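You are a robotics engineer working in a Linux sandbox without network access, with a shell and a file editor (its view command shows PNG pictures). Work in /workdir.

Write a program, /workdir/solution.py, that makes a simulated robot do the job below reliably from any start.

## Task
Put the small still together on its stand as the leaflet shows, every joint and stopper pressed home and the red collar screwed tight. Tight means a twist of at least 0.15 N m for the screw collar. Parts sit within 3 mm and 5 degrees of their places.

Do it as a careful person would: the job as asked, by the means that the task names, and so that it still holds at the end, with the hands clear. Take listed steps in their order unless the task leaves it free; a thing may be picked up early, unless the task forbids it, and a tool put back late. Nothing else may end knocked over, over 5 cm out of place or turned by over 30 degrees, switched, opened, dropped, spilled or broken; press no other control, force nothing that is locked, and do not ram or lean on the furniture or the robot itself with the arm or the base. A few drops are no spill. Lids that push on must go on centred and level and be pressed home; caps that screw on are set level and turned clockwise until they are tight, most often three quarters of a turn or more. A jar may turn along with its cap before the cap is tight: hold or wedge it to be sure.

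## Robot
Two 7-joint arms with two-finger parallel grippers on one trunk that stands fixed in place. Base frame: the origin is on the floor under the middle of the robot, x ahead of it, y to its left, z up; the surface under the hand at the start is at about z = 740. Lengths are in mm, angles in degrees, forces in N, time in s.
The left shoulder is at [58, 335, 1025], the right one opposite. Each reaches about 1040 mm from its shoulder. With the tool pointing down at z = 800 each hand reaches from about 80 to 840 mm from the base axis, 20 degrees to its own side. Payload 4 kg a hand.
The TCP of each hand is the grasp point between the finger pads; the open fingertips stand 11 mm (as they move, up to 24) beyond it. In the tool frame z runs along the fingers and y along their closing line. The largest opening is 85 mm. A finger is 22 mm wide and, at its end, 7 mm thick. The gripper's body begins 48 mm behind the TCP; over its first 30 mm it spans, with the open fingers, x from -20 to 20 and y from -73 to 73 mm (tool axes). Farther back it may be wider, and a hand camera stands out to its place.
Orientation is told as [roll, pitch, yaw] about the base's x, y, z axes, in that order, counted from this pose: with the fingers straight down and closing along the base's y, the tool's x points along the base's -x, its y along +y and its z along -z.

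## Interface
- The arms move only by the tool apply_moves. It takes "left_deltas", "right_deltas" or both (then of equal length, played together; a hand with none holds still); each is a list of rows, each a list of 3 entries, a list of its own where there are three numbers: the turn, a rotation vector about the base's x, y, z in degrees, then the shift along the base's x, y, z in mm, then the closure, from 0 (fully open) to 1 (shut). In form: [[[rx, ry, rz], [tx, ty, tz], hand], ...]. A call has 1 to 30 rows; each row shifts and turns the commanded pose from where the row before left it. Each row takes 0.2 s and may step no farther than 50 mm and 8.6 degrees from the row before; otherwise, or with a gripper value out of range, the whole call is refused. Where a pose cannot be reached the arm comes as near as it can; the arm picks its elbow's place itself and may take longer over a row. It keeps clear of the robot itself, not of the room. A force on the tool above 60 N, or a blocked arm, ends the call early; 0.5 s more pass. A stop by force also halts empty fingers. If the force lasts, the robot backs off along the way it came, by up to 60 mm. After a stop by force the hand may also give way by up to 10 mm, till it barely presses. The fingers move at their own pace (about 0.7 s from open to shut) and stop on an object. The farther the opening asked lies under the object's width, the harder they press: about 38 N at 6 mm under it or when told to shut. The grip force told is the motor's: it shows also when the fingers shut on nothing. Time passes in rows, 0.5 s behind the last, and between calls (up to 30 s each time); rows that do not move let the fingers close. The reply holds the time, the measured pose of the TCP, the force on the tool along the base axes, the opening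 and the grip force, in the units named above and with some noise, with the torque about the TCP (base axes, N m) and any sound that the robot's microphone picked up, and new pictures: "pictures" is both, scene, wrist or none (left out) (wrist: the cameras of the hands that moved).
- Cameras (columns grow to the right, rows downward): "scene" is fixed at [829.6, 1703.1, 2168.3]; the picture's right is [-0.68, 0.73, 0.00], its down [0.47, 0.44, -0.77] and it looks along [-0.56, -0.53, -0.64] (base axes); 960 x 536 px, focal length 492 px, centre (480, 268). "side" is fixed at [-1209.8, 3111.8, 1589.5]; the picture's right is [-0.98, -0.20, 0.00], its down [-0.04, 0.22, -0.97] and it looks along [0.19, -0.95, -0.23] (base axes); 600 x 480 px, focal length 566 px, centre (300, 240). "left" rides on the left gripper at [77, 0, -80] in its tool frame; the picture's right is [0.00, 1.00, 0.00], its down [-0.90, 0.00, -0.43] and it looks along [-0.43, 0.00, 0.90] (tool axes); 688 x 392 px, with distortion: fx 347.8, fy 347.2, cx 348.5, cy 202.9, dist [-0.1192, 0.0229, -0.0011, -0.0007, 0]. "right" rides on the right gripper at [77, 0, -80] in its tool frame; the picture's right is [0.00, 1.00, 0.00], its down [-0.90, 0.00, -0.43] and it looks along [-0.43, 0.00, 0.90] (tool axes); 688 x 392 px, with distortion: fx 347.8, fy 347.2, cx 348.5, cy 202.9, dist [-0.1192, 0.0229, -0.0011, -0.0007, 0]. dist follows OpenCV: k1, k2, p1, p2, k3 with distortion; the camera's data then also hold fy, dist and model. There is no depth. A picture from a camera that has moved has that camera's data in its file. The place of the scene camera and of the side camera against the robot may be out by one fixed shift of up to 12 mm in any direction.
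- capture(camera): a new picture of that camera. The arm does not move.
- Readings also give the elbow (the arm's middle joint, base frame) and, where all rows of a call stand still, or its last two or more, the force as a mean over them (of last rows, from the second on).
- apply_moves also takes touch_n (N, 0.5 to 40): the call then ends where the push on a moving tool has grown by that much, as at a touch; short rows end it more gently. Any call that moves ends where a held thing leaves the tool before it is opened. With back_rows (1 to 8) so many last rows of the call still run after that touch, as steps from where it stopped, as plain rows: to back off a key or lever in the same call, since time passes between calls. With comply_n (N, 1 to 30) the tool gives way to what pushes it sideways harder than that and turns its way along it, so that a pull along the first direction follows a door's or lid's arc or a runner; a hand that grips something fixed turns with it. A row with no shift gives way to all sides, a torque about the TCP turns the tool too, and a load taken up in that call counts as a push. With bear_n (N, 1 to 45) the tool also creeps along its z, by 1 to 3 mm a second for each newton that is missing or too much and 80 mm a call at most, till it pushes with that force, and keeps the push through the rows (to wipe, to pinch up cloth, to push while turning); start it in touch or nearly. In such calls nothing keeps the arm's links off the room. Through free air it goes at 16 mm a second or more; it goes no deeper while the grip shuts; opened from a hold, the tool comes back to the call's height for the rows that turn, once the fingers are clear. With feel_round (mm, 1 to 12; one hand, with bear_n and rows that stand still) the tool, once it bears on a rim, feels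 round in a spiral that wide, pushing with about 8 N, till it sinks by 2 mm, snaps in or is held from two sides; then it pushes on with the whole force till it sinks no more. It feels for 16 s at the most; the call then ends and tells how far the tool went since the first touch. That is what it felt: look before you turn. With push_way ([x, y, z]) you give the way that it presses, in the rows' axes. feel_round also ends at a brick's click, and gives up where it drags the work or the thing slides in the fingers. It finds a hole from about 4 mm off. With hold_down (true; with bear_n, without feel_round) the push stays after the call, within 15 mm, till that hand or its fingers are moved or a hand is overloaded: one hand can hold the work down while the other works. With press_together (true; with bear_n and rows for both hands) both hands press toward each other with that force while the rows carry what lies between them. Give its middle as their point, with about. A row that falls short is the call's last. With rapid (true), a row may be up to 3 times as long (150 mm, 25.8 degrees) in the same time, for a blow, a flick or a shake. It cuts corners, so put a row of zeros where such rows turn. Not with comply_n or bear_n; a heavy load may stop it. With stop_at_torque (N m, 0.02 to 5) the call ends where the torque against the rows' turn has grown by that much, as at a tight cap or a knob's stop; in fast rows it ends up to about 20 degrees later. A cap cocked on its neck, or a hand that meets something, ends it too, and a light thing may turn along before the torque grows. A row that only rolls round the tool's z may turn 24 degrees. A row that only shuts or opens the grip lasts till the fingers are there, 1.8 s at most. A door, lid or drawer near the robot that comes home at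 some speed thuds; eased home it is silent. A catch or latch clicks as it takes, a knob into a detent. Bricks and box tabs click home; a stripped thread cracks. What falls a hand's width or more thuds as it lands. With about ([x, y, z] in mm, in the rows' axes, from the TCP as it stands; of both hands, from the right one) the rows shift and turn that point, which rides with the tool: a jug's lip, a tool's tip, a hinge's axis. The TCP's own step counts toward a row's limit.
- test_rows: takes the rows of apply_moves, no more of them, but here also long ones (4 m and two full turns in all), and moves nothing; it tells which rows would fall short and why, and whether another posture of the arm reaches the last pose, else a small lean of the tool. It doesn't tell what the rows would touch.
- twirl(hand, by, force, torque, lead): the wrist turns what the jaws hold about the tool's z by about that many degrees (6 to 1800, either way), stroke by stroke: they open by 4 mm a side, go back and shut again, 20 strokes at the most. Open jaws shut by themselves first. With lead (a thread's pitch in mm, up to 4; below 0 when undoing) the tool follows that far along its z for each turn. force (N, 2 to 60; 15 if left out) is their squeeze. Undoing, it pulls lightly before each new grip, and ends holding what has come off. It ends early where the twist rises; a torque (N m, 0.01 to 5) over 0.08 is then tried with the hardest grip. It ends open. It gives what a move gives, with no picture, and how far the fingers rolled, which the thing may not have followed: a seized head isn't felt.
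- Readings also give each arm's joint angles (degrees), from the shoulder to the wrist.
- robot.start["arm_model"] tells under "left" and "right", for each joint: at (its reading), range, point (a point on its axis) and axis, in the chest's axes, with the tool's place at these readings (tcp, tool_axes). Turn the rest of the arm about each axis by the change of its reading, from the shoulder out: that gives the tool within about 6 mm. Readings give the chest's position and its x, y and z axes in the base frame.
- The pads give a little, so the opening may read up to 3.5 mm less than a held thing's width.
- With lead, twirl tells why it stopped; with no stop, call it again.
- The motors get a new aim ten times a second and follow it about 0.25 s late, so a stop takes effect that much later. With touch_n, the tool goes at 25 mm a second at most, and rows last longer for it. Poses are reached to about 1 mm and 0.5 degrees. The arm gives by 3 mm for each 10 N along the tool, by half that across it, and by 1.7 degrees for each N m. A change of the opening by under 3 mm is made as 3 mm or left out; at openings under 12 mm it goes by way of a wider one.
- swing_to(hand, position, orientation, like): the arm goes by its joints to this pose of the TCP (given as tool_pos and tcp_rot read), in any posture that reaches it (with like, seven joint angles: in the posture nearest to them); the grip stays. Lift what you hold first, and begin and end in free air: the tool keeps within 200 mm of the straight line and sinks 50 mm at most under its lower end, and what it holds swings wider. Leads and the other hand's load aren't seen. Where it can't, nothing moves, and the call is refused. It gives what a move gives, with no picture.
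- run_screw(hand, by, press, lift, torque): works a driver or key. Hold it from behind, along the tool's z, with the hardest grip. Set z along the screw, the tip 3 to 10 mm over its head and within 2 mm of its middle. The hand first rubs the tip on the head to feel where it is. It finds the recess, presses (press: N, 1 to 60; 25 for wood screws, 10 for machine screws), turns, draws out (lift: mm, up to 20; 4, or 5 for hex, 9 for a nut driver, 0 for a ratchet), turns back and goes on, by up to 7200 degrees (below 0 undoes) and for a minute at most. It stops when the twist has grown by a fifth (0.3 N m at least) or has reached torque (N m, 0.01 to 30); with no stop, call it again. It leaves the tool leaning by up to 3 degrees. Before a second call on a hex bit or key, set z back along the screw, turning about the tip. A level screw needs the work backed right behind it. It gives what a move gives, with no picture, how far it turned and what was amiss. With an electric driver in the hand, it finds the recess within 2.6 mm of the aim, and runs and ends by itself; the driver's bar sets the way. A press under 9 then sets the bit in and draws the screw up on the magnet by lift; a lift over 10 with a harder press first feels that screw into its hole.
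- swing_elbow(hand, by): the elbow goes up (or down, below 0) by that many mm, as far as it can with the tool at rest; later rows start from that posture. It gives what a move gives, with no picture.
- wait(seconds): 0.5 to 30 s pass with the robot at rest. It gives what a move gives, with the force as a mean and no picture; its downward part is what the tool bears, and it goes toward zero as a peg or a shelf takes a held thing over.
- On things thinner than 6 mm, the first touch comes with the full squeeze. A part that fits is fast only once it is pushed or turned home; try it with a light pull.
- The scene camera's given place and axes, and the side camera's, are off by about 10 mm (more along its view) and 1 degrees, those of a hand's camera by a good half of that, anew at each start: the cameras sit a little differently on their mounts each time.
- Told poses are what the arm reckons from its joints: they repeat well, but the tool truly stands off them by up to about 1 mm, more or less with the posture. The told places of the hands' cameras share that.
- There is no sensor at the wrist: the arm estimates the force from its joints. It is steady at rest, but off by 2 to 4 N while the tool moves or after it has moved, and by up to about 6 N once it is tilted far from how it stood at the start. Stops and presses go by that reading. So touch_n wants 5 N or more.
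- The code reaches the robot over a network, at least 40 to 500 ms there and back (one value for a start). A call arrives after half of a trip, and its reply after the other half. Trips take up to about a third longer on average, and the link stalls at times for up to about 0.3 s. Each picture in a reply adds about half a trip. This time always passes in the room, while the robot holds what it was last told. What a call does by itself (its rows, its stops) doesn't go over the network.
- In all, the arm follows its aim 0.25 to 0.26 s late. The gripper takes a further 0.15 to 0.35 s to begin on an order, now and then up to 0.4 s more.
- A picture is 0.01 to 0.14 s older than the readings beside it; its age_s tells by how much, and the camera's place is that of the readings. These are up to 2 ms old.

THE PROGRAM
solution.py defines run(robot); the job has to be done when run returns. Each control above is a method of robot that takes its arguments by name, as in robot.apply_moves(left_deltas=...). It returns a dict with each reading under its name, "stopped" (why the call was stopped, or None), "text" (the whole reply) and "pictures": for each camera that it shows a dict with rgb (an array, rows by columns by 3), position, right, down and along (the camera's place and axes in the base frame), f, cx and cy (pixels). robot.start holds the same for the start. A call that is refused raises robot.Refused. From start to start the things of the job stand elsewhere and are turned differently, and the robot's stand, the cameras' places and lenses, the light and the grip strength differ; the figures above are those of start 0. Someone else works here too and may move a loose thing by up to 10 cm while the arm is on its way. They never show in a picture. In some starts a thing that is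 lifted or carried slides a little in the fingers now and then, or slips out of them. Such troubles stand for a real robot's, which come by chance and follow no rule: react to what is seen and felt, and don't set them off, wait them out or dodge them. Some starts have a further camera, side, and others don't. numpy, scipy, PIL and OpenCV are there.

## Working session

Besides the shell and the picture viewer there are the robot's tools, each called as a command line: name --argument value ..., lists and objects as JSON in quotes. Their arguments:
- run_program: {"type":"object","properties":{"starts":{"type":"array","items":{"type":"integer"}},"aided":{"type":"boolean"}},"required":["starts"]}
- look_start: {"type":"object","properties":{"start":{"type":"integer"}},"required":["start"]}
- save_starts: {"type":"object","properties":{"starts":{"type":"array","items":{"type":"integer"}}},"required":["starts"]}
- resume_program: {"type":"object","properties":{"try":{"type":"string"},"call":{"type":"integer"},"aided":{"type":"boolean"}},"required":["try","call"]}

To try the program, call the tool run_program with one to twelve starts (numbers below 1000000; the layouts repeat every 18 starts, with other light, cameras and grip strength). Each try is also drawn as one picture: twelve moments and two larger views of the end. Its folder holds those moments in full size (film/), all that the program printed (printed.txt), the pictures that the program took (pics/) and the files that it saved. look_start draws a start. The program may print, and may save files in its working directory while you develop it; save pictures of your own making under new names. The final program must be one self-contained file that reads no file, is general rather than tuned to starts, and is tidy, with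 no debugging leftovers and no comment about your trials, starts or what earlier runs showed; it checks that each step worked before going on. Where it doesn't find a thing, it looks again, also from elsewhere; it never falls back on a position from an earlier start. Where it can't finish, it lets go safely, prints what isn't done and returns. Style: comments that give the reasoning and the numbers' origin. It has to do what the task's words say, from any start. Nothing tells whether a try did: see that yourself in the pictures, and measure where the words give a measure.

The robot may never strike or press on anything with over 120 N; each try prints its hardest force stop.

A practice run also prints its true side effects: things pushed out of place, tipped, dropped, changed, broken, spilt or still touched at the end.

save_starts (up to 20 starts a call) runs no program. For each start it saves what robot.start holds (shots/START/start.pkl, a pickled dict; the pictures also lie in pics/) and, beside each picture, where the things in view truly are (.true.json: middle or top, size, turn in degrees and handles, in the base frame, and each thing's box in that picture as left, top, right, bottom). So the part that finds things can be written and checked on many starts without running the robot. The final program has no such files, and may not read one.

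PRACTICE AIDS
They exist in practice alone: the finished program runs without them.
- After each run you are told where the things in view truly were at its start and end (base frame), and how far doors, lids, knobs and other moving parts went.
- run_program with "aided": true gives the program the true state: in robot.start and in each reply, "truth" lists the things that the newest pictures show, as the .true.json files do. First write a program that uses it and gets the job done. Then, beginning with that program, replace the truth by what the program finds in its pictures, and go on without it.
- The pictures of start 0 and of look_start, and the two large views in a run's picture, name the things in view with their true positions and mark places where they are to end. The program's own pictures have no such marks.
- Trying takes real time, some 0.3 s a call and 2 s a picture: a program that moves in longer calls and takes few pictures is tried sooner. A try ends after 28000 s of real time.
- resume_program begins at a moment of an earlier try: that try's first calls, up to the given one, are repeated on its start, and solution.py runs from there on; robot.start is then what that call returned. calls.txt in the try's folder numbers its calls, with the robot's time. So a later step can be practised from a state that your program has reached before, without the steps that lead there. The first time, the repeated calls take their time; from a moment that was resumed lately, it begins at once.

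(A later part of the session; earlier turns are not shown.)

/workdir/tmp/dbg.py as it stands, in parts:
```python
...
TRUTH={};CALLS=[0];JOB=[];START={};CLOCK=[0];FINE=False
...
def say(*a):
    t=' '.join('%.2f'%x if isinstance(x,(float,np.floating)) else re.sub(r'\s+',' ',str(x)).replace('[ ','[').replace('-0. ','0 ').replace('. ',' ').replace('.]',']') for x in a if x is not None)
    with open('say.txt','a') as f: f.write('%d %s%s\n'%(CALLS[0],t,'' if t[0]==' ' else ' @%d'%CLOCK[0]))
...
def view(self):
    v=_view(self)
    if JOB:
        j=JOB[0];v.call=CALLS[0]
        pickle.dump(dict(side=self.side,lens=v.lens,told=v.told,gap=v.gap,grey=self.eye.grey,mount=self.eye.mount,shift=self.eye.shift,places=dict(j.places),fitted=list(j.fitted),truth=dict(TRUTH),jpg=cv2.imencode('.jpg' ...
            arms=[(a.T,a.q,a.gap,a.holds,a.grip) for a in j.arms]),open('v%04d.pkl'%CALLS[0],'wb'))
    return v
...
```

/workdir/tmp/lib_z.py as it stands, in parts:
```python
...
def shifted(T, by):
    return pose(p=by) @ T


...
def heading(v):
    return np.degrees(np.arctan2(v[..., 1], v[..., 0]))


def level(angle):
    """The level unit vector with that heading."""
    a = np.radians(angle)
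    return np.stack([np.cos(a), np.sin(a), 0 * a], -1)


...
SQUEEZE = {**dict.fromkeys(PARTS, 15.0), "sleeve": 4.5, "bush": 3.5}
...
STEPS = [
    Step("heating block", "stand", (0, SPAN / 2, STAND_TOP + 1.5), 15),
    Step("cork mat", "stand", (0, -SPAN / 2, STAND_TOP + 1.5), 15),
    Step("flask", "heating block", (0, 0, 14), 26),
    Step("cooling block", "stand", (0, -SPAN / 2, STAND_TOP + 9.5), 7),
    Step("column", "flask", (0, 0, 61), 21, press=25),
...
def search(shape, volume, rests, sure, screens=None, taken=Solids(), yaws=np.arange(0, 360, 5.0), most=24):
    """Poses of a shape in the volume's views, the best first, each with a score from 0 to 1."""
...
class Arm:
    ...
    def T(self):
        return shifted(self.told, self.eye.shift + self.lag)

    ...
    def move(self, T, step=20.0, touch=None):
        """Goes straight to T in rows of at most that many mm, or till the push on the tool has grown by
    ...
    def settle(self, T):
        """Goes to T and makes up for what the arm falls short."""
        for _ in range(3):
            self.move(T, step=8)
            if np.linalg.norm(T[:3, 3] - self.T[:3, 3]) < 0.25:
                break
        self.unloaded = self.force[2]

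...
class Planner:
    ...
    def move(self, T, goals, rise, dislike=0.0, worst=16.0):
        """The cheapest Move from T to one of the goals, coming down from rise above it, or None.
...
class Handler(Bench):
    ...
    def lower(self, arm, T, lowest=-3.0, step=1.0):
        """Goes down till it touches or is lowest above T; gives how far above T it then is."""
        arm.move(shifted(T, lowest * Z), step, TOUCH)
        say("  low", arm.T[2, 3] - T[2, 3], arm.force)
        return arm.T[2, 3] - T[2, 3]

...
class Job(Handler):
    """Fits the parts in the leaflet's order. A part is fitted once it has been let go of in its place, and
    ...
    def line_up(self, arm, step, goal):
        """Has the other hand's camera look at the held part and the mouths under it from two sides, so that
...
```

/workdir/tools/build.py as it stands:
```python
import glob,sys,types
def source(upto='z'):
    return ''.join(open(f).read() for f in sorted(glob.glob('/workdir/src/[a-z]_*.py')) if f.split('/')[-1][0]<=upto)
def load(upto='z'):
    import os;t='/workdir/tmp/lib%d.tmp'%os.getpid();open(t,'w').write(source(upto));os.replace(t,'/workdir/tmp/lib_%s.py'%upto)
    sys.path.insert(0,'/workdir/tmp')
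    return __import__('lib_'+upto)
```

```bash
cd /workdir && cat src/g_plan.py
```

```text
# ---------------------------------------------------------------- choosing grasps
# Costs have no unit: 1 is about as bad as a tool that leans by 60 degrees, or 8 mm less room than one would like.

BACK = 50.0  # how far a hand starts behind its grasp, and lifts a part before it carries it
HOVER = 14.0  # a part is lined up this far above the mouth that it goes into


@dataclass
class Grasps:
    """Tool poses in a part's frame, with the width held, the opening on the way there and a cost."""
    T: np.ndarray
    width: np.ndarray
    opening: np.ndarray
    cost: np.ndarray

    def __getitem__(self, which):
        return Grasps(self.T[which], self.width[which], self.opening[which], self.cost[which])

    def by_size(self):
        for width, opening in set(zip(self.width, self.opening)):
            yield width, opening, np.flatnonzero((self.width == width) & (self.opening == opening))


@dataclass
class Move:
    """A way to take a part from where it is to the pose goal."""
    arm: Arm
    grasp: Grasps
    goal: np.ndarray
    cost: float


def distinct(T):
    """The different ones among the poses, and which of these each pose is."""
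    keys = np.round(T[..., :3, :].reshape(-1, 12) + 0.003, 2) @ np.sqrt(np.arange(2.5, 14))
    _, first, which = np.unique(keys, return_index=True, return_inverse=True)
    return T.reshape(-1, 4, 4)[first], which.reshape(T.shape[:-2])


def across(length, width):
    """Grasps that close along y on a handle that runs up the z axis, and their costs. Each slants against
    the handle, which at some place crosses the pads' middle line at some depth behind their tips."""
    tip = fingertip(width)
    slant, place, depth, flip = (a.ravel() for a in np.meshgrid(
        np.radians(np.arange(0, 181, 15)), np.arange(length + 6, -7, -max(3.0, length / 9)), (1, 4, 6, 8, 12, 17), (1, -1)))
    z = -np.stack([np.sin(slant), 0 * slant, np.cos(slant)], -1)
    G = distinct(pose(frame(z, np.cross(np.outer(flip, Y), z)), np.outer(place, Z) - (tip - depth)[:, None] * z))[0]
    x, _, behind = np.moveaxis(carry(inverse(G), np.outer(np.arange(0.25, length, 0.5), Z)) - tip * Z, -1, 0)
    touch = (np.abs(x) < 10.5) & (behind < -0.5) & (behind > -36)
    line = 0.5 * touch.sum(1)
    # A long line of touch in the pads' outer half holds best; from a very short one a part may spring out.
    off = np.hypot(*(np.sum(touch * v, 1) / (2 * line + 1e-9) for v in (x, behind + 11)))
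    holds = line > min(3.9, 0.42 * length)
    return G[holds], (np.maximum(0, 16 - line) / 8 + np.maximum(0, 7 - line) / 2 + off / 15)[holds]


def grasps(name, T):
    """All grasps of a part at T that come from above and close within 30 degrees of level."""
    shape, handles, found = PARTS[name], [], []
    for r in (shape.rods[k] for k in HANDLES[name]):
        up = T[2, :3] if angle_between(T[2, :3], r.b - r.a) % 172 > 8 else X
        handles.append((pose(frame(r.b - r.a, up), r.a) @ spin(np.arange(0, 360, 15.0)), np.linalg.norm(r.b - r.a),
                        r.ra + r.rb, 1.5 * (r.ra != r.rb or r.b[0] == 45)))
    if name in ENDS:
        low, high, radius = ENDS[name]
        up = unit(T[2, :3] * (1, 1, 0) + 1e-6 * X)
        handles.append((pose(frame(up, np.cross(Z, up)), (low + high) / 2 * Z - radius * up) @ spin(np.array([0, 180.0])),
                        2 * radius, high - low, 1.0))
    for frames, length, width, dislike in handles:
        G, cost = across(length, width)
        G = frames[:, None] @ G
        lever = np.linalg.norm(carry(G, [(0, 0, fingertip(width) - 11)])[..., 0, :] - shape.middle, axis=-1)
        roll, down = np.abs(T[2] @ G)[..., 1], -(T[2] @ G)[..., 2]
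        able, cost = (roll < 0.53) & (down > -0.1), cost + dislike + lever / 80 + 2 * roll
        # The fingers come 6 mm off either side, or where there is no room for that, 3 mm.
        found += [(G[able], np.full(able.sum(), width), np.full(able.sum(), width + spare), cost[able] + extra)
                  for spare, extra in ((12, 0.0), (6, 1.5))]
    return Grasps(*(np.concatenate(column) for column in zip(*found)))


def tilt_cost(tool_z):
    return (np.degrees(np.arccos(np.clip(-tool_z, -1, 1))) / 60) ** 2


def pick_way(T):
    """The tool's poses on the way to the grasp T and up from it."""
    return np.array([*(T @ pose(p=-back * Z) for back in (BACK, 30, 15, 6, 0)), *(shifted(T, up * Z) for up in (10, 25, BACK))])


def place_way(T, rise):
    """The tool's poses on the way down to T from that much higher, and back out from there."""
    return np.array([*(shifted(T, up * Z) for up in np.linspace(rise, 0, 6)), *(T @ pose(p=-back * Z) for back in (6, 15, 25))])


class Planner:
    """Finds out how a part can be moved among the other things."""

    def __init__(self, name, arms, bench, things, shunned):
        self.name, self.arms, self.bench, self.things, self.shunned = name, arms, bench, things, shunned

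    def costs(self, grasps, places):
        """For each arm, grasp and pose of the part, what it costs to have the hand there."""
        costs = np.full((len(self.arms), len(grasps.T), len(places)), np.inf)
        for width, opening, some in grasps.by_size():
            T, which = distinct(places @ grasps.T[some, None])
            balls, cost = hand_balls(width, opening), np.full((len(self.arms), len(T)), np.inf)
            able = np.flatnonzero(room_for(balls, T, self.bench, 5) > 1.0)
            room = room_for(balls, T[able], self.things, 12)
            able, room = able[room > 0.8], room[room > 0.8]
            # An arm that reaches over to the other side crowds the other arm.
            cost[:, able] = [arm.strain(T[able]) + np.maximum(0, -arm.sign * T[able, 1, 3]) / 250 for arm in self.arms]
            cost[:, able] += (12 - room) / 8 + tilt_cost(T[able, 2, 2])
            # A hand that lies nearly flat on the table leaves its body too little room.
            cost += 8 * ((T[:, 2, 2] > -0.45) & (T[:, 2, 3] < TABLE + 45))
            for bad in self.shunned:
                cost += 3 * (np.abs((T - bad) * (60, 60, 60, 1)).max((1, 2)) < 20)
            costs[:, some] = cost[:, which]
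        return costs

    def batches(self, T, goals):
        """The grasps that the hand can make on the part itself, the most promising first, each batch
        with the least that a move by one of them can cost."""
        every = grasps(self.name, T)
        ups = np.unique(np.round(goals[:, 2, :3], 2), axis=0)
        least = every.cost + tilt_cost(every.T[:, :3, 2] @ T[2, :3]) + tilt_cost(every.T[:, :3, 2] @ ups.T).min(1)
        for batch in np.split(np.argsort(least), 300 * 2 ** np.arange(8)):
            some = every[batch]
            able = np.zeros(len(batch), bool)
            for width, opening, i in some.by_size():
                i = i[room_for(hand_balls(width), T @ some.T[i], self.bench, 5) > 1.0]
                able[i] = room_for(hand_balls(width + 1.5, opening), some.T[i], PARTS[self.name].solids, 5) > 0
                # An open finger that is still close to a branch or a nipple may catch on it as it leaves.
                spare = min(5, (opening - width) / 2)
                some.cost[i] += spare - room_for(hand_balls(opening), some.T[i], PARTS[self.name].solids, spare)
            if able.any():
                yield some[able], least[batch[0]]

    def guess(self, starts, goals, worst=9.0):
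        """For each of several starts that differ by place and heading alone, about what a move from there costs."""
        best = np.full(len(starts), np.inf)
        for some, least in self.batches(starts[0], goals):
            if least + 1 > min(worst, np.median(best), best.min() + 2):
                break
            costs = some.cost + self.costs(some, goals).min(2)
            few = np.argsort(costs.min(0))[:200]
            best = np.minimum(best, (costs[:, few, None] + self.costs(some[few], starts)).min((0, 1)))
        return best

    def move(self, T, goals, rise, dislike=0.0, worst=16.0):
        """The cheapest Move from T to one of the goals, coming down from rise above it, or None.
        With no rise, the part is only held."""
        best = Move(None, None, None, worst)
        # The less a part is turned, the shorter is its way through the air.
        dislike = dislike + np.linalg.norm(turn_of(goals[:, :3, :3] @ T[:3, :3].T), axis=1) / 300
        for some, least in self.batches(T, goals):
            if least + 1 + np.min(dislike) > best.cost:
                break
            first = some.cost + self.costs(some, T[None])[..., 0]
            able = (first < best.cost).any(0)
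            costs = first[:, able, None] + self.costs(some[able], goals) + dislike
            for _ in range(40):
                if costs.min(initial=np.inf) > best.cost:
                    break
                best = min(best, self.try_cheapest(costs, some[able], T, goals, rise), key=lambda move: move.cost)
        return best if best.arm else None

    def by_way_of(self, T, places, dislike, goals, rise, worst):
        """The cheapest Move to one of these places from which another leads on to the goals, or None.
        Its cost is that of both."""
        onward, sure = self.guess(places, goals), np.zeros(len(places), bool)
        for _ in range(8):
            move = self.move(T, places, HOVER, dislike + onward, worst)
            if not move:
                return None
            k = np.argmin(np.abs(places - move.goal).sum((1, 2)))
            if sure[k]:
                return move
            then = self.move(move.goal, goals, rise)
            sure[k], extra = True, then.cost - onward[k] if then else np.inf
            if extra < 1:
                return move
            # Places with the same heading are most likely as much worse than they seemed.
            alike = np.abs(places - move.goal)[:, :3, :3].max((1, 2)) < 0.01
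            onward += np.where(alike & ~sure, min(extra, 6), 0)
            onward[k] += extra
        return None

    def try_cheapest(self, costs, some, T, goals, rise):
        """Goes through the whole ways of the cheapest entry in costs, and takes it out."""
        a, g, k = np.unravel_index(np.argmin(costs), costs.shape)
        move, grasp = Move(self.arms[a], some[g], goals[k], costs[a, g, k]), some.T[g]
        world = Solids.union([self.bench, self.things])
        for at, way, empty, others in ((T, pick_way(T @ grasp)[:None if rise else 5], slice(5), T[None]),
                                       (goals[k], place_way(goals[k] @ grasp, rise), slice(6, None), goals)):
            clear = min(room_for(hand_balls(some.opening[g]), way[empty], Solids.union([world, PARTS[self.name].solids.at(at)])).min(),
                        room_for(hand_balls(some.width[g]), way, world).min()) > 0.5
            extra = max(0, move.arm.reach(way[None], world)[1][0] - move.arm.strain(at @ grasp)) if clear else np.inf
            move.cost += extra
            if extra > 0.5:
                # What is wrong with this pose is most likely wrong with those right beside it, too.
                apart = np.abs((others @ some.T[:, None] - at @ grasp) * (60, 60, 60, 1)).max((-1, -2))
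                costs[a] += np.where(apart < (12 if clear else 2), extra, 0)
        costs[a, g, k] = np.inf
        return move
```

```bash
cd /workdir && for d in runs/018_* runs/017_*; do echo "== $d"; awk '/^[0-9]+ bush (left|right) True/{p=1} /^[0-9]+ stopper (left|right)/{p=0} p' $d/say.txt | grep -E "^[0-9]+ bush|grip|mouth|  ->|low|after|pressed|!!" | cut -c1-170 | head -14; done 2>&1 | head -230
```

```text
== runs/018_start72
761 bush right True 4.72 [544.8 71.1 1034.5] 45.00 tilts 15.00 15.00 @1489
769  grip 10.80 12.60 [-1.3 -2.5 0.6]
782  mouth 0.50 [0.3 -0.5 0.3]
782  -> 0.36 err[-0.3 -0.6 1.1] t1
787  low -0.82 [-1.9 -1 3 ]
791  after 0.69 [-0.4 -0.9 -0.5] 0.90 err[-0.5 -0.8 0 ] t0
806  after 0.61 [0.6 -0.6 -0.2] 1.12 err[0.3 -0.5 0.3] t0 0.59 1.44 err[0.3 -0.5 0.4] t0
817  low -1.40 [1.4 -1.7 1.9]
824  pressed on -1.80
== runs/018_start73
760 bush right True 6.16 [594.6 122.1 1034.5] 45.00 tilts 15.00 15.00 @1650
769  grip 10.80 12.60 [-0.8 1.7 2.7]
784  mouth 0.43 [0.9 -1.7 0.2]
784  -> 0.46 err[-0.9 0.8 0.3] t0
791  low -0.07 [-1.4 0.6 5.2]
794  after 0.74 [0 -2 1.3] 0.75 err[-0.4 0 1.8] t0
806  after 0.65 [0.7 -1.7 -0.3] 1.10 err[0.1 0.4 0.2] t0 0.63 8.79 err[0.2 0.1 0.5] t0
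817  low -0.54 [0.1 0.3 1.4]
825  pressed on -1.64
== runs/018_start74
671 bush right True 4.68 [544.9 72.3 1034.5] 45.00 tilts 15.00 15.00 @1289
679  grip 10.40 12.60 [1.5 0.4 -0.1]
692  mouth 0.57 [0.3 -1.9 -0.6]
692  -> 0.40 err[-0.5 0.5 -0.1] t1
699  low 0.22 [1.8 1.8 1.7]
702  after 0.71 [0.5 -1.6 0.8] 0.35 err[0.4 0.7 1.3] t0
714  after 0.59 [0.8 -2 -0.8] 0.93 err[0.6 0.3 -0.3] t0 0.61 7.31 err[0.5 0.4 0.3] t0
720  low -1.58 [0.1 2.2 1.2]
729  pressed on -1.68
== runs/018_start75
702 bush right True 4.51 [545.3 -27.5 1034.5] 0.00 tilts 15.00 15.00 @1471
711  grip 10.80 12.60 [0.9 0.2 0.6]
727  mouth 0.51 [-0.9 -2.4 -1 ]
727  -> 0.45 err[0.2 0.7 -0.3] t1
732  low 1.14 [0.7 0.1 0.4]
735  after 0.71 [-0.8 -1.7 0.1] 0.59 err[-0.6 0.8 -0.4] t1
747  after 0.54 [-0.8 -1.9 -0.3] 2.12 err[-0.7 0.6 -0.8] t1 0.57 6.45 err[-0.6 0.7 -0.5] t1
756  low -1.40 [0.7 1.5 1.9]
763  pressed on -1.50
== runs/018_start77
627 bush right True 6.16 [594.4 123.3 1034.5] 45.00 tilts 15.00 15.00 @1231
636  grip 11.20 12.60 [-2.3 -1.9 -1.4]
653  mouth 0.49 [0 -1.4 0.1]
653  -> 0.34 err[-1.2 0.3 0.4] t1
660  low 0.71 [-1.2 -2.3 0.1]
664  after 0.67 [0 -2.3 1.3] 0.59 err[-0.5 1 1.8] t0
683  after 0.59 [0.1 -2.2 -0.1] 0.51 err[-0.5 1.1 0.4] t0 0.62 8.04 err[-0.8 1.2 1.1] t0
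695  low -1.39 [0 0.1 2.3]
703  pressed on -1.39
== runs/018_start78
637 bush right True 6.23 [594.7 123.1 1034.5] 45.00 tilts 15.00 15.00 @1202
646  grip 10.80 12.60 [0.1 0.8 0.7]
661  mouth 0.52 [0.4 -0.4 0.3]
661  -> 0.37 err[-0.6 -0.3 -2.1] t2
668  low 0.02 [0.8 0.4 4.9]
671  after 0.48 [1 -0.7 0.4] 0.22 err[1.8 2.4 -1.2] t25
689  after 0.33 [-0.1 -2.1 0.2] 1.20 err[0.5 1 -1.3] t25 0.62 21.59 err[-0.1 0.3 0 ] t25
689 !! the bush didn't stay in its place @1313
689 bush left True 5.16 [594.7 123.1 1034.5] 45.00 tilts 36.59 15.00 @1313
703  grip 9.60 12.60 [-0.3 0.8 4.4]
715 !! the fingers didn't get hold of the bush @1379
715 bush right True 7.74 [594.7 123.1 1034.5] 30.00 tilts 31.59 90.00 @1379
724  grip 9.20 12.60 [0.4 1.6 1 ]
741 !! the fingers didn't get hold of the bush @1435
== runs/018_start80
890 bush right True 4.73 [545.8 72 1034.5] 0.00 tilts 15.00 15.00 @1748
899  grip 10.90 12.60 [-1.4 0.1 -0.7]
914  mouth 0.58 [2.6 -0.1 1.4]
914  -> 0.26 err[1.6 -0.6 0.7] t0
921  low 3.98 [1 2 -0.5]
926  low 3.78 [1.6 1.5 -4.8]
930  low 3.78 [-0.4 1.7 -1.5]
935  low 3.78 [-0.5 0.9 3.1]
940  low 3.78 [0.5 0.7 -1.8]
949  mouth 0.61 [2 -0.3 0.1]
949  -> 0.42 err[1.4 0.9 1.8] t2
956  low 5.17 [-1.5 0.5 -2.7]
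961  low 5.17 [2.1 3 -1.8]
966  low 5.17 [1.1 0.7 -0.7]
== runs/018_start82
590 bush right True 4.73 [545.5 72.2 1034.5] 45.00 tilts 15.00 15.00 @1149
598  grip 10.90 12.60 [0.4 -0.9 -0.3]
612  mouth 0.54 [0.6 -1.5 0.7]
612  -> 0.32 err[0 -1 1.4] t1
619  low -0.06 [0.1 -0.7 3.7]
623  after 0.77 [-0.1 -1.9 0.8] 0.17 err[-0.6 -0.7 1.2] t0
636  after 0.56 [1.1 -2.1 0.9] 0.74 err[0.6 -0.8 1.4] t0 0.62 8.51 err[0.6 -0.8 1.8] t0
645  low -0.71 [0.2 -0.1 2.5]
652  pressed on -2.11
== runs/018_start84
700 bush right True 4.45 [595.3 21.1 1034.5] 45.00 tilts 15.00 15.00 @1487
710  grip 11.30 12.60 [-1.8 -0.5 0.9]
725  mouth 0.54 [0.1 -1.5 -0.5]
725  -> 0.55 err[0.4 -1.1 -0.2] t2
732  low 0.40 [-0.8 0.3 1.3]
735  after 0.67 [0.1 -1.1 4.7] 1.06 err[0.4 0.1 5.2] t0
745  after 0.60 [-0.1 -1.8 -0.8] 0.87 err[0.1 -0.7 -0.3] t0 0.56 6.97 err[0.1 -0.6 0.3] t0
750  low -2.22 [-0.3 0.1 1.5]
758  pressed on -2.82
== runs/018_start85
647 bush right True 4.49 [544.4 -28.5 1034.5] 45.00 tilts 15.00 15.00 @1255
657  grip 11.00 12.60 [-0.8 -1.1 2.5]
670  mouth 0.61 [0.3 -0.8 -0.2]
670  -> 0.43 err[0.4 -0.4 0.8] t0
677  low 1.68 [-1.1 -1.9 2 ]
681  after 0.69 [-0.1 -1.8 1.2] 0.83 err[-0.7 -0.2 1.7] t0
693  after 0.61 [1 -1.6 -0.1] 0.76 err[0.3 -0.1 0.4] t0 0.60 7.18 err[0.2 0 1 ] t0
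702  low -0.47 [-1.6 -0.2 2.2]
709  pressed on -0.97
== runs/018_start86
667 bush right True 4.50 [545.4 -27.2 1034.5] 45.00 tilts 15.00 15.00 @1569
677  grip 10.80 12.60 [0.6 1.1 0.1]
692  mouth 0.59 [-0.1 -1 -0.4]
692  -> 0.27 err[-0.8 1.8 1.2] t0
699  low 0.07 [-0.4 -0.7 0.2]
702  after 0.53 [-1.3 0 -0.1] 0.77 err[-2 0.8 0.4] t0
714  after 0.60 [0.3 -1 -0.5] 0.83 err[-0.4 -0.2 -0.1] t0 0.64 6.94 err[-0.3 0.1 0.6] t0
723  low -0.63 [1.9 0.5 0.8]
730  pressed on -1.53
== runs/018_start88
707 bush right True 7.45 [594.1 171.8 1034.5] 75.00 tilts 45.00 45.00 @1432
727 !! the bush isn't where it was @1487
727 bush right True 7.45 [594.1 171.8 1034.5] 30.00 tilts 45.00 45.00 @1487
734  grip 10.80 12.60 [-3.3 -0.4 -2.2]
746  mouth 0.55 [0.6 -1.1 0.2]
746  -> 0.58 err[0.4 0.6 1.5] t2
753  low 6.97 [-2.9 -0.6 -2.3]
758  low 1.27 [-2.7 1 -1.2]
761  after 0.69 [0.4 -0.6 -0.9] 1.26 err[0.3 0.1 -0.4] t0
770  after 0.63 [0.5 -1.1 -0.3] 0.35 err[0.6 -0.3 0.2] t0 0.64 4.28 err[0.6 -0.5 0.2] t0
783  low -1.61 [-1.4 -2.6 4.1]
789  pressed on -2.71
== runs/017_start54
723 bush right True 4.45 [545.4 73 1034.5] 45.00 tilts 15.00 15.00 @1540
732  grip 10.90 12.60 [-1.4 0.3 0.9]
746  mouth 0.47 [-0.2 -1.9 0.6]
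746  -> 0.27 err[-0.2 3.3 1.6] t3
752  low 0.87 [0.5 2.4 1.7]
755  after 0.75 [-0.5 -2.3 0.2] 0.48 err[-1.2 0.8 0.7] t0
767  after 0.62 [0.3 -2.2 0.2] 0.79 err[-0.4 1 0.6] t0 0.63 5.96 err[-0.3 1.2 1.3] t0
773  low -0.69 [1.8 1.5 1.9]
781  pressed on -1.79
== runs/017_start55
798 bush right True 5.63 [597 122.5 1034.5] 30.00 tilts 30.00 30.00 @1803
808  grip 10.80 12.60 [-0.8 -0.7 -0.6]
824  mouth 0.45 [-1.5 -2 -1.2]
824  -> 0.32 err[1.4 2 0.3] t1
830 !! the bush slipped out of the fingers @1877
879 bush right False 10.88 [426.1 -136.5 746.2] -150.00 tilts 41.03 4.21 @1995
895 !! the bush isn't where it was @2040
895 !! no way was found to take the bush @2040
895 !! no way was found to take the bush @2040
895 !! no way was found to take the bush @2040
== runs/017_start56
== runs/017_start57
694 bush right True 4.07 [544.6 -26.4 1034.5] 45.00 tilts 15.00 15.00 @1388
704  grip 12.00 12.60 [1.8 0.1 -0.4]
705 !! the bush slipped out of the fingers @1414
767 !! the bush isn't where it was @1569
775  grip 26.00 26 [0.4 -1.1 -0.7]
789  -> 0.80 err[1.4 0.9 0.1] t0
793  low 0.17 [-1.4 -0.6 3.3]
795 !! no way was found to take the bush @1626
795 !! no way was found to take the bush @1626
795 !! no way was found to take the bush @1626
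== runs/017_start58
795 bush right True 4.60 [544.2 122.1 1034.5] 45.00 tilts 15.00 15.00 @1807
803  grip 11.10 12.60 [-0.3 0.8 -0.3]
820  mouth 0.61 [1 -1.4 0.1]
820  -> 0.38 err[0.7 -0.8 0.4] t3
827  low 0.10 [-1.2 0 4.1]
831  after 0.69 [0.3 -1.2 -0.1] 0.93 err[-0.4 0 0.4] t0
843  after 0.60 [1.3 -0.7 0 ] 1.24 err[0.5 0.5 0.5] t0 0.56 11.51 err[0.4 0.5 1.2] t0
852  low -0.81 [-0.2 0.1 3.3]
859  pressed on -1.21
== runs/017_start60
690 bush right True 5.56 [594.3 122.3 1034.5] 75.00 tilts 30.00 30.00 @1362
700  grip 11.20 12.60 [-0.2 -0.6 0.1]
714  mouth 0.47 [-0.7 -1.9 0.7]
714  -> 0.26 err[-0.4 0.6 0.7] t0
721  low -0.27 [-0.2 0.1 3.9]
725  after 0.46 [-1.9 -0.7 -0.5] 0.81 err[-1.6 0.5 0 ] t0
735  after 0.62 [-0.8 -1.7 -0.9] 0.89 err[-0.5 -0.3 -0.4] t0 0.62 3.82 err[-0.6 -0.4 -0.4] t0
745  low -1.95 [-1 0.5 1.2]
752  pressed on -2.95
== runs/017_start61
750 bush right True 5.50 [595.5 122 1034.5] 30.00 tilts 30.00 30.00 @1667
759  grip 11.20 12.60 [1 -0.3 -3.2]
773  mouth 0.43 [0 -2.6 -1.2]
773  -> 0.30 err[0.5 0.9 -0.2] t3
778  low 1.49 [0.7 0.4 -1.6]
781  after 0.34 [-0.3 0.5 0.9] 0.04 err[-0.8 2.6 1.4] t0
794  after 0.59 [-0.3 -2.1 0.3] 0.86 err[-0.9 0 0.8] t0 0.59 6.04 err[-0.9 0 1.4] t0
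806  low -1.16 [-1 0.5 0.7]
813  pressed on -2.06
== runs/017_start62
726 bush right True 4.44 [545.8 71.7 1034.5] 0.00 tilts 15.00 15.00 @1438
735  grip 10.80 12.60 [-0.7 2.3 1.5]
748  mouth 0.53 [0 -2.5 -0.8]
748  -> 0.34 err[0.7 -0.2 0.8] t2
755  low 1.22 [-0.3 2.8 5 ]
758  after 0.33 [0.6 -0.4 -0.2] 0.06 err[0.5 2.3 0.3] t0
771  after 0.55 [-0.5 -2 0.6] 0.95 err[-0.8 0.7 1.1] t0 0.55 6.98 err[-0.8 1.1 1.8] t0
781  low -1.14 [-0.4 2.1 3.2]
790  pressed on -1.24
== runs/017_start63
619 bush right True 4.17 [594.5 22.4 1034.5] 45.00 tilts 15.00 15.00 @1219
627  grip 10.80 12.60 [-1 0.1 0 ]
642  mouth 0.49 [-0.3 -0.6 -0.1]
642  -> 0.54 err[-0.2 0.8 0.6] t2
649  low 1.75 [-0.8 1.1 0.9]
652  after 0.68 [0.7 -0.8 0.7] 1.12 err[1 0.6 1.2] t0
666  after 0.62 [-0.3 -0.9 -0.7] 1.65 err[0 0.7 -0.2] t0 0.63 4.62 err[0 0.6 -0.1] t0
672  low -1.45 [-0.5 0.7 2.8]
679  pressed on -2.15
== runs/017_start65
743 bush right True 4.19 [595 23 1034.5] 45.00 tilts 15.00 15.00 @1586
752  grip 10.50 12.60 [-0.5 0.1 -1.3]
766  mouth 0.54 [0.5 -1.1 0.2]
766  -> 0.30 err[0.2 1.2 1.3] t1
773  low 0.39 [-0.3 -0.3 3.9]
776  after 0.72 [1.1 -1.3 0.3] 0.82 err[0.2 0.6 0.8] t0
785  after 0.58 [0.8 -1.5 0.2] 0.60 err[-0.2 0.6 0.7] t0 0.57 2.73 err[-0.2 0.5 0.8] t0
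795  low -1.01 [0.3 1.6 -0.7]
803  pressed on -1.31
== runs/017_start69
697 bush right True 4.18 [595.7 23 1034.5] 45.00 tilts 15.00 15.00 @1298
707  grip 10.90 12.60 [-0.6 -1.1 -1.6]
722  mouth 0.58 [0 -2 0.1]
```

```bash
cd /workdir && cat tmp/t6.py; timeout 100 python tmp/t6.py 018_start78 640 745 bush bridge; awk '/^#66[0-9] /,/^#671 /' runs/018_start78/text.txt | grep -E "^#|right_tool_pos|right_wrist_force|right_finger|right_grip|stopped|heard" | paste -s -d' ' | sed 's/#/\n#/g' | cut -c1-260
```

```text
import sys;sys.path.insert(0,'/workdir/tools')
from common import *
run,a,b=sys.argv[1],int(sys.argv[2]),int(sys.argv[3]);names=sys.argv[4:]
for f in sorted(glob.glob(f'runs/{run}/v*.pkl')):
    c=int(f[-8:-4])
    if a<=c<=b:
        d=pickle.load(open(f,'rb'));print(c,d['side'],'; '.join('%s %s t%s'%(n,d['truth'][TRUE[n]]['centre'],d['truth'][TRUE[n]].get('tilt')) for n in names if TRUE[n] in d['truth']))
642 right bush [681.0, -198.0, 773.0] t0; bridge [595.0, 62.0, 1000.0] t0
644 right bush [681.0, -198.0, 773.0] t0; bridge [595.0, 62.0, 1000.0] t0
654 right bush [595.0, 123.0, 1061.0] t2; bridge [595.0, 62.0, 1000.0] t0
657 left bush [596.0, 123.0, 1061.0] t2; bridge [595.0, 62.0, 1000.0] t0
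661 left bush [596.0, 123.0, 1061.0] t2; bridge [595.0, 62.0, 1000.0] t0
671 right bush [594.0, 120.0, 1043.0] t25; bridge [594.0, 61.0, 1000.0] t0
677 left bush [594.0, 120.0, 1043.0] t25; bridge [594.0, 61.0, 1000.0] t0
683 left bush [594.0, 120.0, 1043.0] t25; bridge [594.0, 61.0, 1000.0] t0
689 left bush [594.0, 120.0, 1043.0] t25; bridge [594.0, 61.0, 1000.0] t0
699 left bush [594.0, 120.0, 1043.0] t25; bridge [594.0, 61.0, 1000.0] t0
701 left bush [594.0, 120.0, 1043.0] t25; bridge [594.0, 61.0, 1000.0] t0
709 left bush [594.0, 120.0, 1043.0] t24; bridge [594.0, 61.0, 1000.0] t0
712 left bush [594.0, 120.0, 1043.0] t24; bridge [594.0, 61.0, 1000.0] t0
715 left bush [594.0, 120.0, 1043.0] t24; bridge [594.0, 61.0, 1000.0] t0
720 right bush [594.0, 120.0, 1043.0] t24; bridge [594.0, 61.0, 1000.0] t0
722 right bush [594.0, 120.0, 1043.0] t24; bridge [594.0, 61.0, 1000.0] t0
732 right bush [594.0, 120.0, 1043.0] t24; bridge [594.0, 61.0, 1000.0] t0
737 right bush [594.0, 120.0, 1043.0] t24; bridge [594.0, 61.0, 1000.0] t0
741 right bush [594.0, 120.0, 1043.0] t24; bridge [594.0, 61.0, 1000.0] t0

#660 swing_to {'hand': 'left'} right_tool_pos: [590.9, 118.2, 1083.9] right_wrist_force: [0.8, 0.8, 0.1] right_finger_gap: 10.8 right_grip_force: 7.2 
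#661 capture {'camera': 'left'} 
#662 apply_moves {} right_tool_pos: [591.8, 117.4, 1083.7] right_wrist_force: [0.9, 0.8, 0.6] right_finger_gap: 10.8 right_grip_force: 6.7 
#663 apply_moves {} right_tool_pos: [592.2, 118.6, 1083.7] right_wrist_force: [1.0, 1.5, 0.0] right_finger_gap: 10.8 right_grip_force: 6.6 
#664 apply_moves {} right_tool_pos: [592.2, 117.5, 1084.6] right_wrist_force: [0.9, 0.8, 0.6] right_finger_gap: 10.8 right_grip_force: 6.8 
#665 apply_moves {} right_tool_pos: [591.4, 117.8, 1074.1] right_wrist_force: [0.8, 0.7, 1.7] right_finger_gap: 10.8 right_grip_force: 6.7 
#666 apply_moves {} right_tool_pos: [593.1, 117.8, 1074.3] right_wrist_force: [1.4, 0.4, 0.6] right_finger_gap: 10.8 right_grip_force: 6.4 
#667 apply_moves {} right_tool_pos: [590.7, 117.9, 1074.1] right_wrist_force: [1.1, 0.9, 0.1] right_finger_gap: 10.8 right_grip_force: 6.5 
#668 apply_moves {'touch_n': 6.0} right_tool_pos: [592.8, 117.7, 1065.2] right_wrist_force: [0.8, 0.4, 4.9] right_finger_gap: 10.8 right_grip_force: 6.3 
#669 apply_moves {} right_tool_pos: [592.7, 117.6, 1065.1] right_wrist_force: [1.2, 0.6, 0.3] right_finger_gap: 24.4 right_grip_force: 0.1 
#670 apply_moves {} right_tool_pos: [584.9, 110.0, 1100.6] right_wrist_force: [0.8, 1.4, 0.3] right_finger_gap: 24.4 right_grip_force: 0.1 
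#671 capture {'camera': 'right'}
```

```bash
cd /workdir && awk '/^[0-9]+ bush (left|right) True/{p=1} /^[0-9]+ stopper (left|right)/{p=0} p' runs/018_start80/say.txt | cut -c1-190; echo; awk '/^[0-9]+ bush (left|right) True/{p=1} /^[0-9]+ stopper (left|right)/{p=0} p' runs/018_start78/say.txt | cut -c1-190
```

```text
890 bush right True 4.73 [545.8 72 1034.5] 0.00 tilts 15.00 15.00 @1748
895  seen 0.74 [[-0.2 -0.2 0.2]] err[0 -0.6 0.2] t0
897  seen 0.74 [[0.1 -0.1 -0.1]] err[0.1 -0.8 -0.1] t0
899  grip 10.90 12.60 [-1.4 0.1 -0.7]
914  mouth 0.58 [2.6 -0.1 1.4]
914  held 0.31 [0 0 0 1.2 -0.1 1 ] 0.40 [4.2 -7.9 0 3 2.2 1.8]
914  -> 0.26 err[1.6 -0.6 0.7] t0
921  low 3.98 [1 2 -0.5]
926  low 3.78 [1.6 1.5 -4.8]
930  low 3.78 [-0.4 1.7 -1.5]
935  low 3.78 [-0.5 0.9 3.1]
940  low 3.78 [0.5 0.7 -1.8]
949  mouth 0.61 [2 -0.3 0.1]
949  held 0.25 [0 0.1 0 1 -0.1 1.5] 0.43 [-4 7.2 -0.1 0.6 0 2.6]
949  -> 0.42 err[1.4 0.9 1.8] t2
956  low 5.17 [-1.5 0.5 -2.7]
961  low 5.17 [2.1 3 -1.8]
966  low 5.17 [1.1 0.7 -0.7]
971  low 2.37 [-1.2 2.1 -1.9]
974  after 0.51 [1.6 -1.2 5.3] 0.47 err[3.4 1.8 3.8] t43
980  refused swing_to it found no way there; nothing moved
990  after 0.25 [0 -0.8 0.1] 0.63 err[1.7 2.3 -1.4] t43 0.48 39.51 err[-0.5 1.7 1.4] t43
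990 !! the bush didn't stay in its place @1927
990 bush left True 4.83 [545.8 72 1034.5] 45.00 tilts 24.51 15.00 @1927
998  seen 0.55 [[0.3 -2.1 -0.4]] err[-0.3 -0.4 1 ] t43
1000  seen 0.54 [[0.3 0.3 -0.4]] err[0 -0.1 0.6] t43
1002  grip 10.40 12.60 [1 -1.6 -2.6]
1014  mouth 0.38 [-0.8 -0.9 -0.3]
1014  held 0.22 [-0.1 0 0 -0.6 1.5 -0.9] 0.33 [-8.5 1.5 -0.1 -0.5 0.4 -1.1]
1014  -> 0.33 err[1 0.5 0.3] t5
1021  low 1.67 [-0.3 -1.9 -0.1]
1024  after 0.49 [0.7 -1.3 -0.5] 1.35 err[1.4 -0.1 0 ] t0
1036  after 0.49 [-1.2 -0.7 -0.7] 0.48 err[-0.4 0.4 -0.2] t0 0.44 7.59 err[0.1 0.5 0.4] t0
1036  over left 2.96 8.00 1.79
1042  low -1.56 [2.3 -1.4 0.8]
1050  press -0.6:4 -1.4:7 -2.0:10 -2.4:14 -2.5:14 -2.6:15 -1.1:4 -0.4:1 [1.3 -1.2]
1050  pressed on -1.96

637 bush right True 6.23 [594.7 123.1 1034.5] 45.00 tilts 15.00 15.00 @1202
642  seen 0.74 [[-0.5 -0.5 0 ]] err[-0.5 0.2 0 ] t0
644  seen 0.76 [[0.1 0.1 0.3]] err[-0.4 0.3 0.3] t0
646  grip 10.80 12.60 [0.1 0.8 0.7]
661  mouth 0.52 [0.4 -0.4 0.3]
661  held 0.34 [-0.1 0.1 0 0 -0.5 -1.3] 0.40 [4.7 -4.7 0 2.1 3.6 0.2]
661  -> 0.37 err[-0.6 -0.3 -2.1] t2
668  low 0.02 [0.8 0.4 4.9]
671  after 0.48 [1 -0.7 0.4] 0.22 err[1.8 2.4 -1.2] t25
689  after 0.33 [-0.1 -2.1 0.2] 1.20 err[0.5 1 -1.3] t25 0.62 21.59 err[-0.1 0.3 0 ] t25
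689 !! the bush didn't stay in its place @1313
689 bush left True 5.16 [594.7 123.1 1034.5] 45.00 tilts 36.59 15.00 @1313
699  seen 0.51 [[-0.4 -0.4 0.3]] err[-0.5 -0.1 0.3] t25
701  seen 0.47 [[-1 -0.8 0.4]] err[-1.5 -1 0.7] t25
703  grip 9.60 12.60 [-0.3 0.8 4.4]
715 inspect ['bush'] bush [587 -73 770] t79 err[-7.4 -193.1 -272.6] t24 missing [] @1379
715 !! the fingers didn't get hold of the bush @1379
715 bush right True 7.74 [594.7 123.1 1034.5] 30.00 tilts 31.59 90.00 @1379
720  seen 0.18 [[0.9 0.1 0 ]] err[-6.5 -193 -272.6] t24
722  seen 0.17 [[0.9 0.2 -0.2]] err[-6.4 -192.9 -272.8] t24
724  grip 9.20 12.60 [0.4 1.6 1 ]
741 inspect ['bush'] bush [652 -252 746] t90 err[57.8 -372.5 -296.8] t24 missing [] @1435
741 !! the fingers didn't get hold of the bush @1435
741 aside collar right 1.73 [460 -260 740] @1435
746  seen 0.66 [[-0.5 -0.6 -0.1]] err[-0.5 0.2 -0.6] t0
748  seen 0.61 [[0 0 -0.4]] err[-0.5 0.2 -0.9] t0
750  grip 25.60 26 [-0.3 0.7 0.9]
762  held 0.67 [0.1 0 0 0.4 0.2 -0.4] 0.69 [2.7 0.2 0 0.2 0.7 -0.4]
762  -> 0.77 err[0 1.1 -0.3] t0
766  low 0.10 [-0.4 1.7 1.1]
783 inspect ['bush'] bush gone missing ['bush'] @1555
783 !! no way was found to take the bush @1555
831 inspect ['bush'] bush [746 388 759] t75 err[151.6 268 -284.3] t24 missing [] @1656
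831 take_stock [] bush [746 388 759] t75 err[151.6 268 -284.3] t24 missing [] @1656
831 bush left False 12.95 [467 420 746.2] 180.00 tilts 21.02 15.94 @1656
837  seen 0.06 [[1.2 1 0 ]] err[152.8 268.9 -284.3] t24
848 inspect ['bush'] bush gone missing ['bush'] @1691
848 !! the bush isn't where it was @1691
```

```bash
cd /workdir && ls runs/018_start78 | grep -v "^[vs][0-9]" ; sed -n '660,672p' runs/018_start78/calls.txt | cut -c1-400
```

```text
calls.txt
film
film.png
pics
printed.txt
say.txt
solution.py
text.txt
660 1257.9 s swing_to
661 1257.9 s capture
662 1259.2 s apply_moves
663 1260.0 s apply_moves
664 1260.7 s apply_moves
665 1261.7 s apply_moves
666 1262.5 s apply_moves
667 1263.2 s apply_moves
668 1266.2 s apply_moves
669 1267.8 s apply_moves
670 1269.4 s apply_moves
671 1269.4 s capture
672 1273.3 s swing_to
```

```bash
cd /workdir && cat > tmp/t17.py <<'E'
import re,glob,numpy as np,sys
np.set_printoptions(precision=1,suppress=True,linewidth=200)
out=[]
for d in sorted(glob.glob('runs/018_*')):
    t=open(d+'/text.txt').read().split('\n#')
    C=[]
    for b in t:
        h=b.split('\n')[0]
        P={}
        for s in ('left','right'):
            m=re.search(s+r'_tool_pos: (\[.*?\])',b)
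            if m: P[s]=np.array(eval(m.group(1)))
        C.append((h,P))
    for i in range(4,len(C)):
        if "apply_moves {'touch_n': 6.0}" in C[i][0] and all(C[i-k][0].endswith('apply_moves {}') for k in (1,2,3)):
            s=max(('left','right'),key=lambda s:abs(C[i][1][s][2]-C[i-1][1][s][2]))
            p=np.array([C[i-k][1][s] for k in (3,2,1,0)])
            if np.linalg.norm(p[1]-p[0])<4 and np.linalg.norm(p[2]-p[1])<4:
                out.append((d[-2:],C[i][0].split()[0],s,p))
print(len(out))
D=np.array([np.diff(o[3],axis=0) for o in out])
print('rms of steps',np.sqrt((D**2).mean(0)).round(2))
for ax in range(2):
    print(ax,np.corrcoef(D[:,:,ax].T).round(2))
k=np.argsort(-np.abs(D[:,1,:2]).max(1))
for i in k[:25]: print(out[i][:3],out[i][3][0],D[i,0],D[i,1],D[i,2])
print(np.percentile(np.linalg.norm(D[:,1,:2],axis=1),[25,50,75,90,97]))
E
timeout 200 python tmp/t17.py
```

```text
273
rms of steps [[ 0.8  0.8  0.9]
 [ 0.8  0.8  0.9]
 [ 0.6  1.  23.1]]
0 [[ 1.  -0.7  0.1]
 [-0.7  1.  -0.5]
 [ 0.1 -0.5  1. ]]
1 [[ 1.  -0.7  0. ]
 [-0.7  1.  -0.2]
 [ 0.  -0.2  1. ]]
('78', '668', 'right') [ 591.4  117.8 1074.1] [1.7 0.  0.2] [-2.4  0.1 -0.2] [ 2.1 -0.2 -8.9]
('88', '938', 'right') [ 588.3  169.7 1140.1] [-0.5  0.7 -0.9] [ 1.7 -2.3  1.5] [ -0.4   0.5 -30.8]
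('80', '956', 'right') [ 542.9   69.7 1074.3] [-0.3 -1.3  1.4] [ 0.6  2.1 -1.2] [-0.2 -0.8 -3.4]
('80', '1198', 'right') [ 540.7   63.5 1157.8] [ 1.   1.  -1.4] [-2.  -0.2  0.5] [ 0.2  0.8 -1.2]
('72', '312', 'left') [ 543.6   73.2 1093. ] [-0.9 -0.8  0.1] [2.  0.3 0.2] [ -0.1   0.  -60.4]
('72', '973', 'right') [ 542.6   66.2 1159.8] [-0.9  1.1 -0.6] [ 0.1 -2.   0.3] [ -0.1   0.  -29.5]
('73', '716', 'left') [ 592.3  123.8 1073.8] [ 1.  -0.6  0. ] [0.  2.  0.1] [-0.2 -1.7 -7.3]
('78', '363', 'right') [600.  -16.7 922.4] [0.7 1.8 1.4] [ 0.1 -2.  -0.6] [  0.   -0.1 -11.9]
('74', '537', 'left') [453.6 250.7 801.6] [ 0.2 -1.8  1.1] [-0.2  1.9 -0.1] [  0.6  -0.7 -16.4]
('80', '431', 'right') [539.5 -67.1 911.6] [ 0.3 -1.2 -0.1] [-0.8  1.9  1.1] [ 0.   0.4 -6.1]
('78', '276', 'right') [595.2   1.7 883.6] [-1.4 -0.2 -2.1] [ 1.8 -0.4  1.2] [ -0.4   0.2 -28.2]
('80', '691', 'right') [ 542.3 -111.4  946.1] [-0.5 -1.3  1.5] [ 0.1  1.8 -1.1] [ 0.3 -0.5 -9.2]
('88', '783', 'left') [ 591.3  171.9 1082.5] [ 0.  -0.2  0. ] [-1.8 -0.6  1.4] [  2.1   0.2 -12.2]
('86', '258', 'right') [ 546.  -147.7  882.3] [1.7 0.1 0.9] [-1.7  0.1 -0.3] [  0.1  -0.2 -27.8]
('73', '96', 'left') [395.1 109.1 783.8] [ 1.3  0.2 -0.5] [-0.1 -1.7  0.6] [ -0.7   2.2 -14.5]
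('74', '418', 'left') [ 542.7   73.2 1056.4] [2.1 0.  1.2] [-1.7 -0.3 -1.2] [ -0.6   0.4 -60.2]
('80', '921', 'right') [ 544.3   69.1 1077.8] [-1.5  1.1 -1.6] [ 1.6 -0.6 -0.7] [-1.3  0.  -4.3]
('73', '1063', 'right') [ 587.9  117.4 1137.8] [-1.4  0.   2.4] [ 1.6 -0.3 -1.7] [ -0.2   0.  -29.6]
('74', '242', 'left') [534.   62.7 948.7] [1.  0.5 2.3] [-1.6 -0.1 -1.5] [  0.6  -0.6 -23.4]
('73', '293', 'left') [590.  138.2 935.2] [ 1.   0.5 -0.1] [-1.6 -0.4  0.9] [  0.9   0.1 -24.2]
('80', '125', 'right') [ 365.1 -121.5  785.8] [ 1.4 -0.6  0.2] [-1.6  0.5 -0.2] [  0.7   0.  -14.2]
('84', '789', 'right') [ 595.9 -111.2 1057.8] [0.2 1.4 1.4] [-1.1 -1.6 -1.5] [  0.5  -0.1 -19.3]
('86', '598', 'left') [ 545.5  -87.  1031.4] [ 0.2  1.2 -2. ] [ 0.1 -1.6  1.4] [-0.5  5.6 -7.5]
('74', '132', 'right') [544.  -45.2 801.1] [ 0.2 -0.4  1.2] [0.4 1.6 0.1] [-0.5 -0.7 -5.1]
('80', '623', 'right') [545.3 -47.9 983.9] [0.5 1.3 1.1] [-0.3 -1.6 -0.2] [  0.1   0.8 -23.2]
[0.4 1.1 1.4 1.7 2. ]
```

```bash
cd /workdir && cat tools/mk.py tools/ed.py; cat tmp/exp.py; ls runs/018_start78/s0*.pkl | tail -12; awk '/^#703 /,/^#704 /' runs/018_start78/text.txt | grep -E "left_(finger|grip)"; awk '/^#1002 /,/^#1003 /' runs/018_start80/text.txt | grep -E "left_(finger|grip)"; sed -n 246,258p src/i_job.py
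```

```text
"mk.py [extra files] [state.pkl ...]"
import sys,os,base64,zlib;sys.path.insert(0,'/workdir/tools')
import build
R={}
for f in sys.argv[1:]:
    if f.endswith('.pkl'):
        n=int(f[-8:-4]);t=[float(l.split()[1]) for l in open(os.path.dirname(f)+'/calls.txt') if l.split()[0]==str(n)][0]
        R[t]=base64.b64encode(zlib.compress(open(f,'rb').read()))
src=build.source('z')+''.join(open(f).read() for f in sys.argv[1:] if f.endswith('.py'))+('RESUME=%r\n'%R if R else '')
compile(src,'solution.py','exec');open('/workdir/solution.py','w').write(src)
def edit(f,*pairs):
    f='/workdir/'+f;s=open(f).read()
    for a,b in zip(pairs[::2],pairs[1::2]):
        if isinstance(a,tuple):
            i=s.index(a[0]);j=s.index(a[1],i+1) if a[1] else len(s);s=s[:i]+b+s[j:]
        else:
            assert s.count(a)==1,(f,s.count(a),a);s=s.replace(a,b)
    open(f,'w').write(s)
_finish=Job.finish
def finish(self):
    try: _finish(self);say('FINISHED')
    except Trouble as e: say('FINISH',e)
    say('truth',*['%s%s t%s'%(n[:4],np.array(TRUTH[TRUE[n]]['centre'])-np.append(np.round((self.places['stand'][:2,3]-(45,12))/50)*50+(45,12),0),TRUTH[TRUE[n]].get('tilt')) for n in ('plug','stopper','collar','thermometer')])
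    axis=pose(p=self.places['stopper'][:3,3]);self.placer=arm=self.take_hold(('drying tube','plug'),self.arms)
    arm.move(axis@spin(5.0*(-1)**CALLS[0])@inverse(axis)@arm.T,step=1);self.release(arm,arm.gap+10);say('turned',5*(-1)**CALLS[0])
    for s in (1.5,1.5):
        if self.true_up(s): break
    else: self.true_up(99)
Job.finish=finish
runs/018_start78/s0405.pkl
runs/018_start78/s0444.pkl
runs/018_start78/s0480.pkl
runs/018_start78/s0522.pkl
runs/018_start78/s0556.pkl
runs/018_start78/s0601.pkl
runs/018_start78/s0637.pkl
runs/018_start78/s0689.pkl
runs/018_start78/s0715.pkl
runs/018_start78/s0741.pkl
runs/018_start78/s0768.pkl
runs/018_start78/s0783.pkl
left_finger_gap: 9.6
left_grip_force: 12.8
left_finger_gap: 10.4
left_grip_force: 10.4

    def tower_foot(self):
        """The frame of the cold tower: the middle of its foot, with x toward the side arm."""
        return pose(self.places["adaptor"][:3, :3], self.places["receiver"][:3, 3])

    def move_tower(self, foot):
        change = foot @ inverse(self.tower_foot())
        self.places.update({name: change @ self.places[name] for name in TOWER if name in self.fitted})

    def sight_tower(self, views):
        """Measures how the cold tower is turned and how it leans; its block leaves it 5 degrees for that."""
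        names, foot = [name for name in TOWER if name in self.fitted], self.tower_foot()
        tries = pose(turn(list(itertools.product((0, 2, -2), (0, 2, -2, 4), (0, 6, -6)))))
```

```bash
cd /workdir && cat > tmp/exp.py <<'E'
SQUEEZE['bush']=6.5
_insert=Job.insert
def insert(self,arm,step,goal):
    if step.name=='bush' and not hasattr(self,'did'):
        self.did=1
        say('squeeze',arm.gap,arm.squeeze)
        seated,mouth=self.line_up(arm,step,goal)
        start=shifted(seated,(step.depth+4)*Z)
        arm.settle(shifted(start,5*Z))
        for r in (1.5,2.2):
          for a in (0,90,180,270,45,225):
            d=r*level(a)
            arm.settle(shifted(start,d));l=self.lower(arm,shifted(seated,d),-3);self.view(arm)
            t=TRUTH['sealing bush'];b=TRUTH['still bridge'];arm.move(shifted(start,d),step=2);self.view(arm)
            say('trial',r,a,l,t['centre'],t['tilt'],b['centre'],TRUTH['sealing bush']['tilt'],arm.gap,arm.squeeze,'closing',heading(arm.T[:3,1]))
        arm.move(shifted(start,10*Z))
    return _insert(self,arm,step,goal)
Job.insert=insert
STEPS[:]=STEPS[:14]
Job.finish=lambda s:None
E
python tools/mk.py tmp/exp.py tmp/dbg.py runs/018_start78/s0637.pkl
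```

```text
(no output)
```

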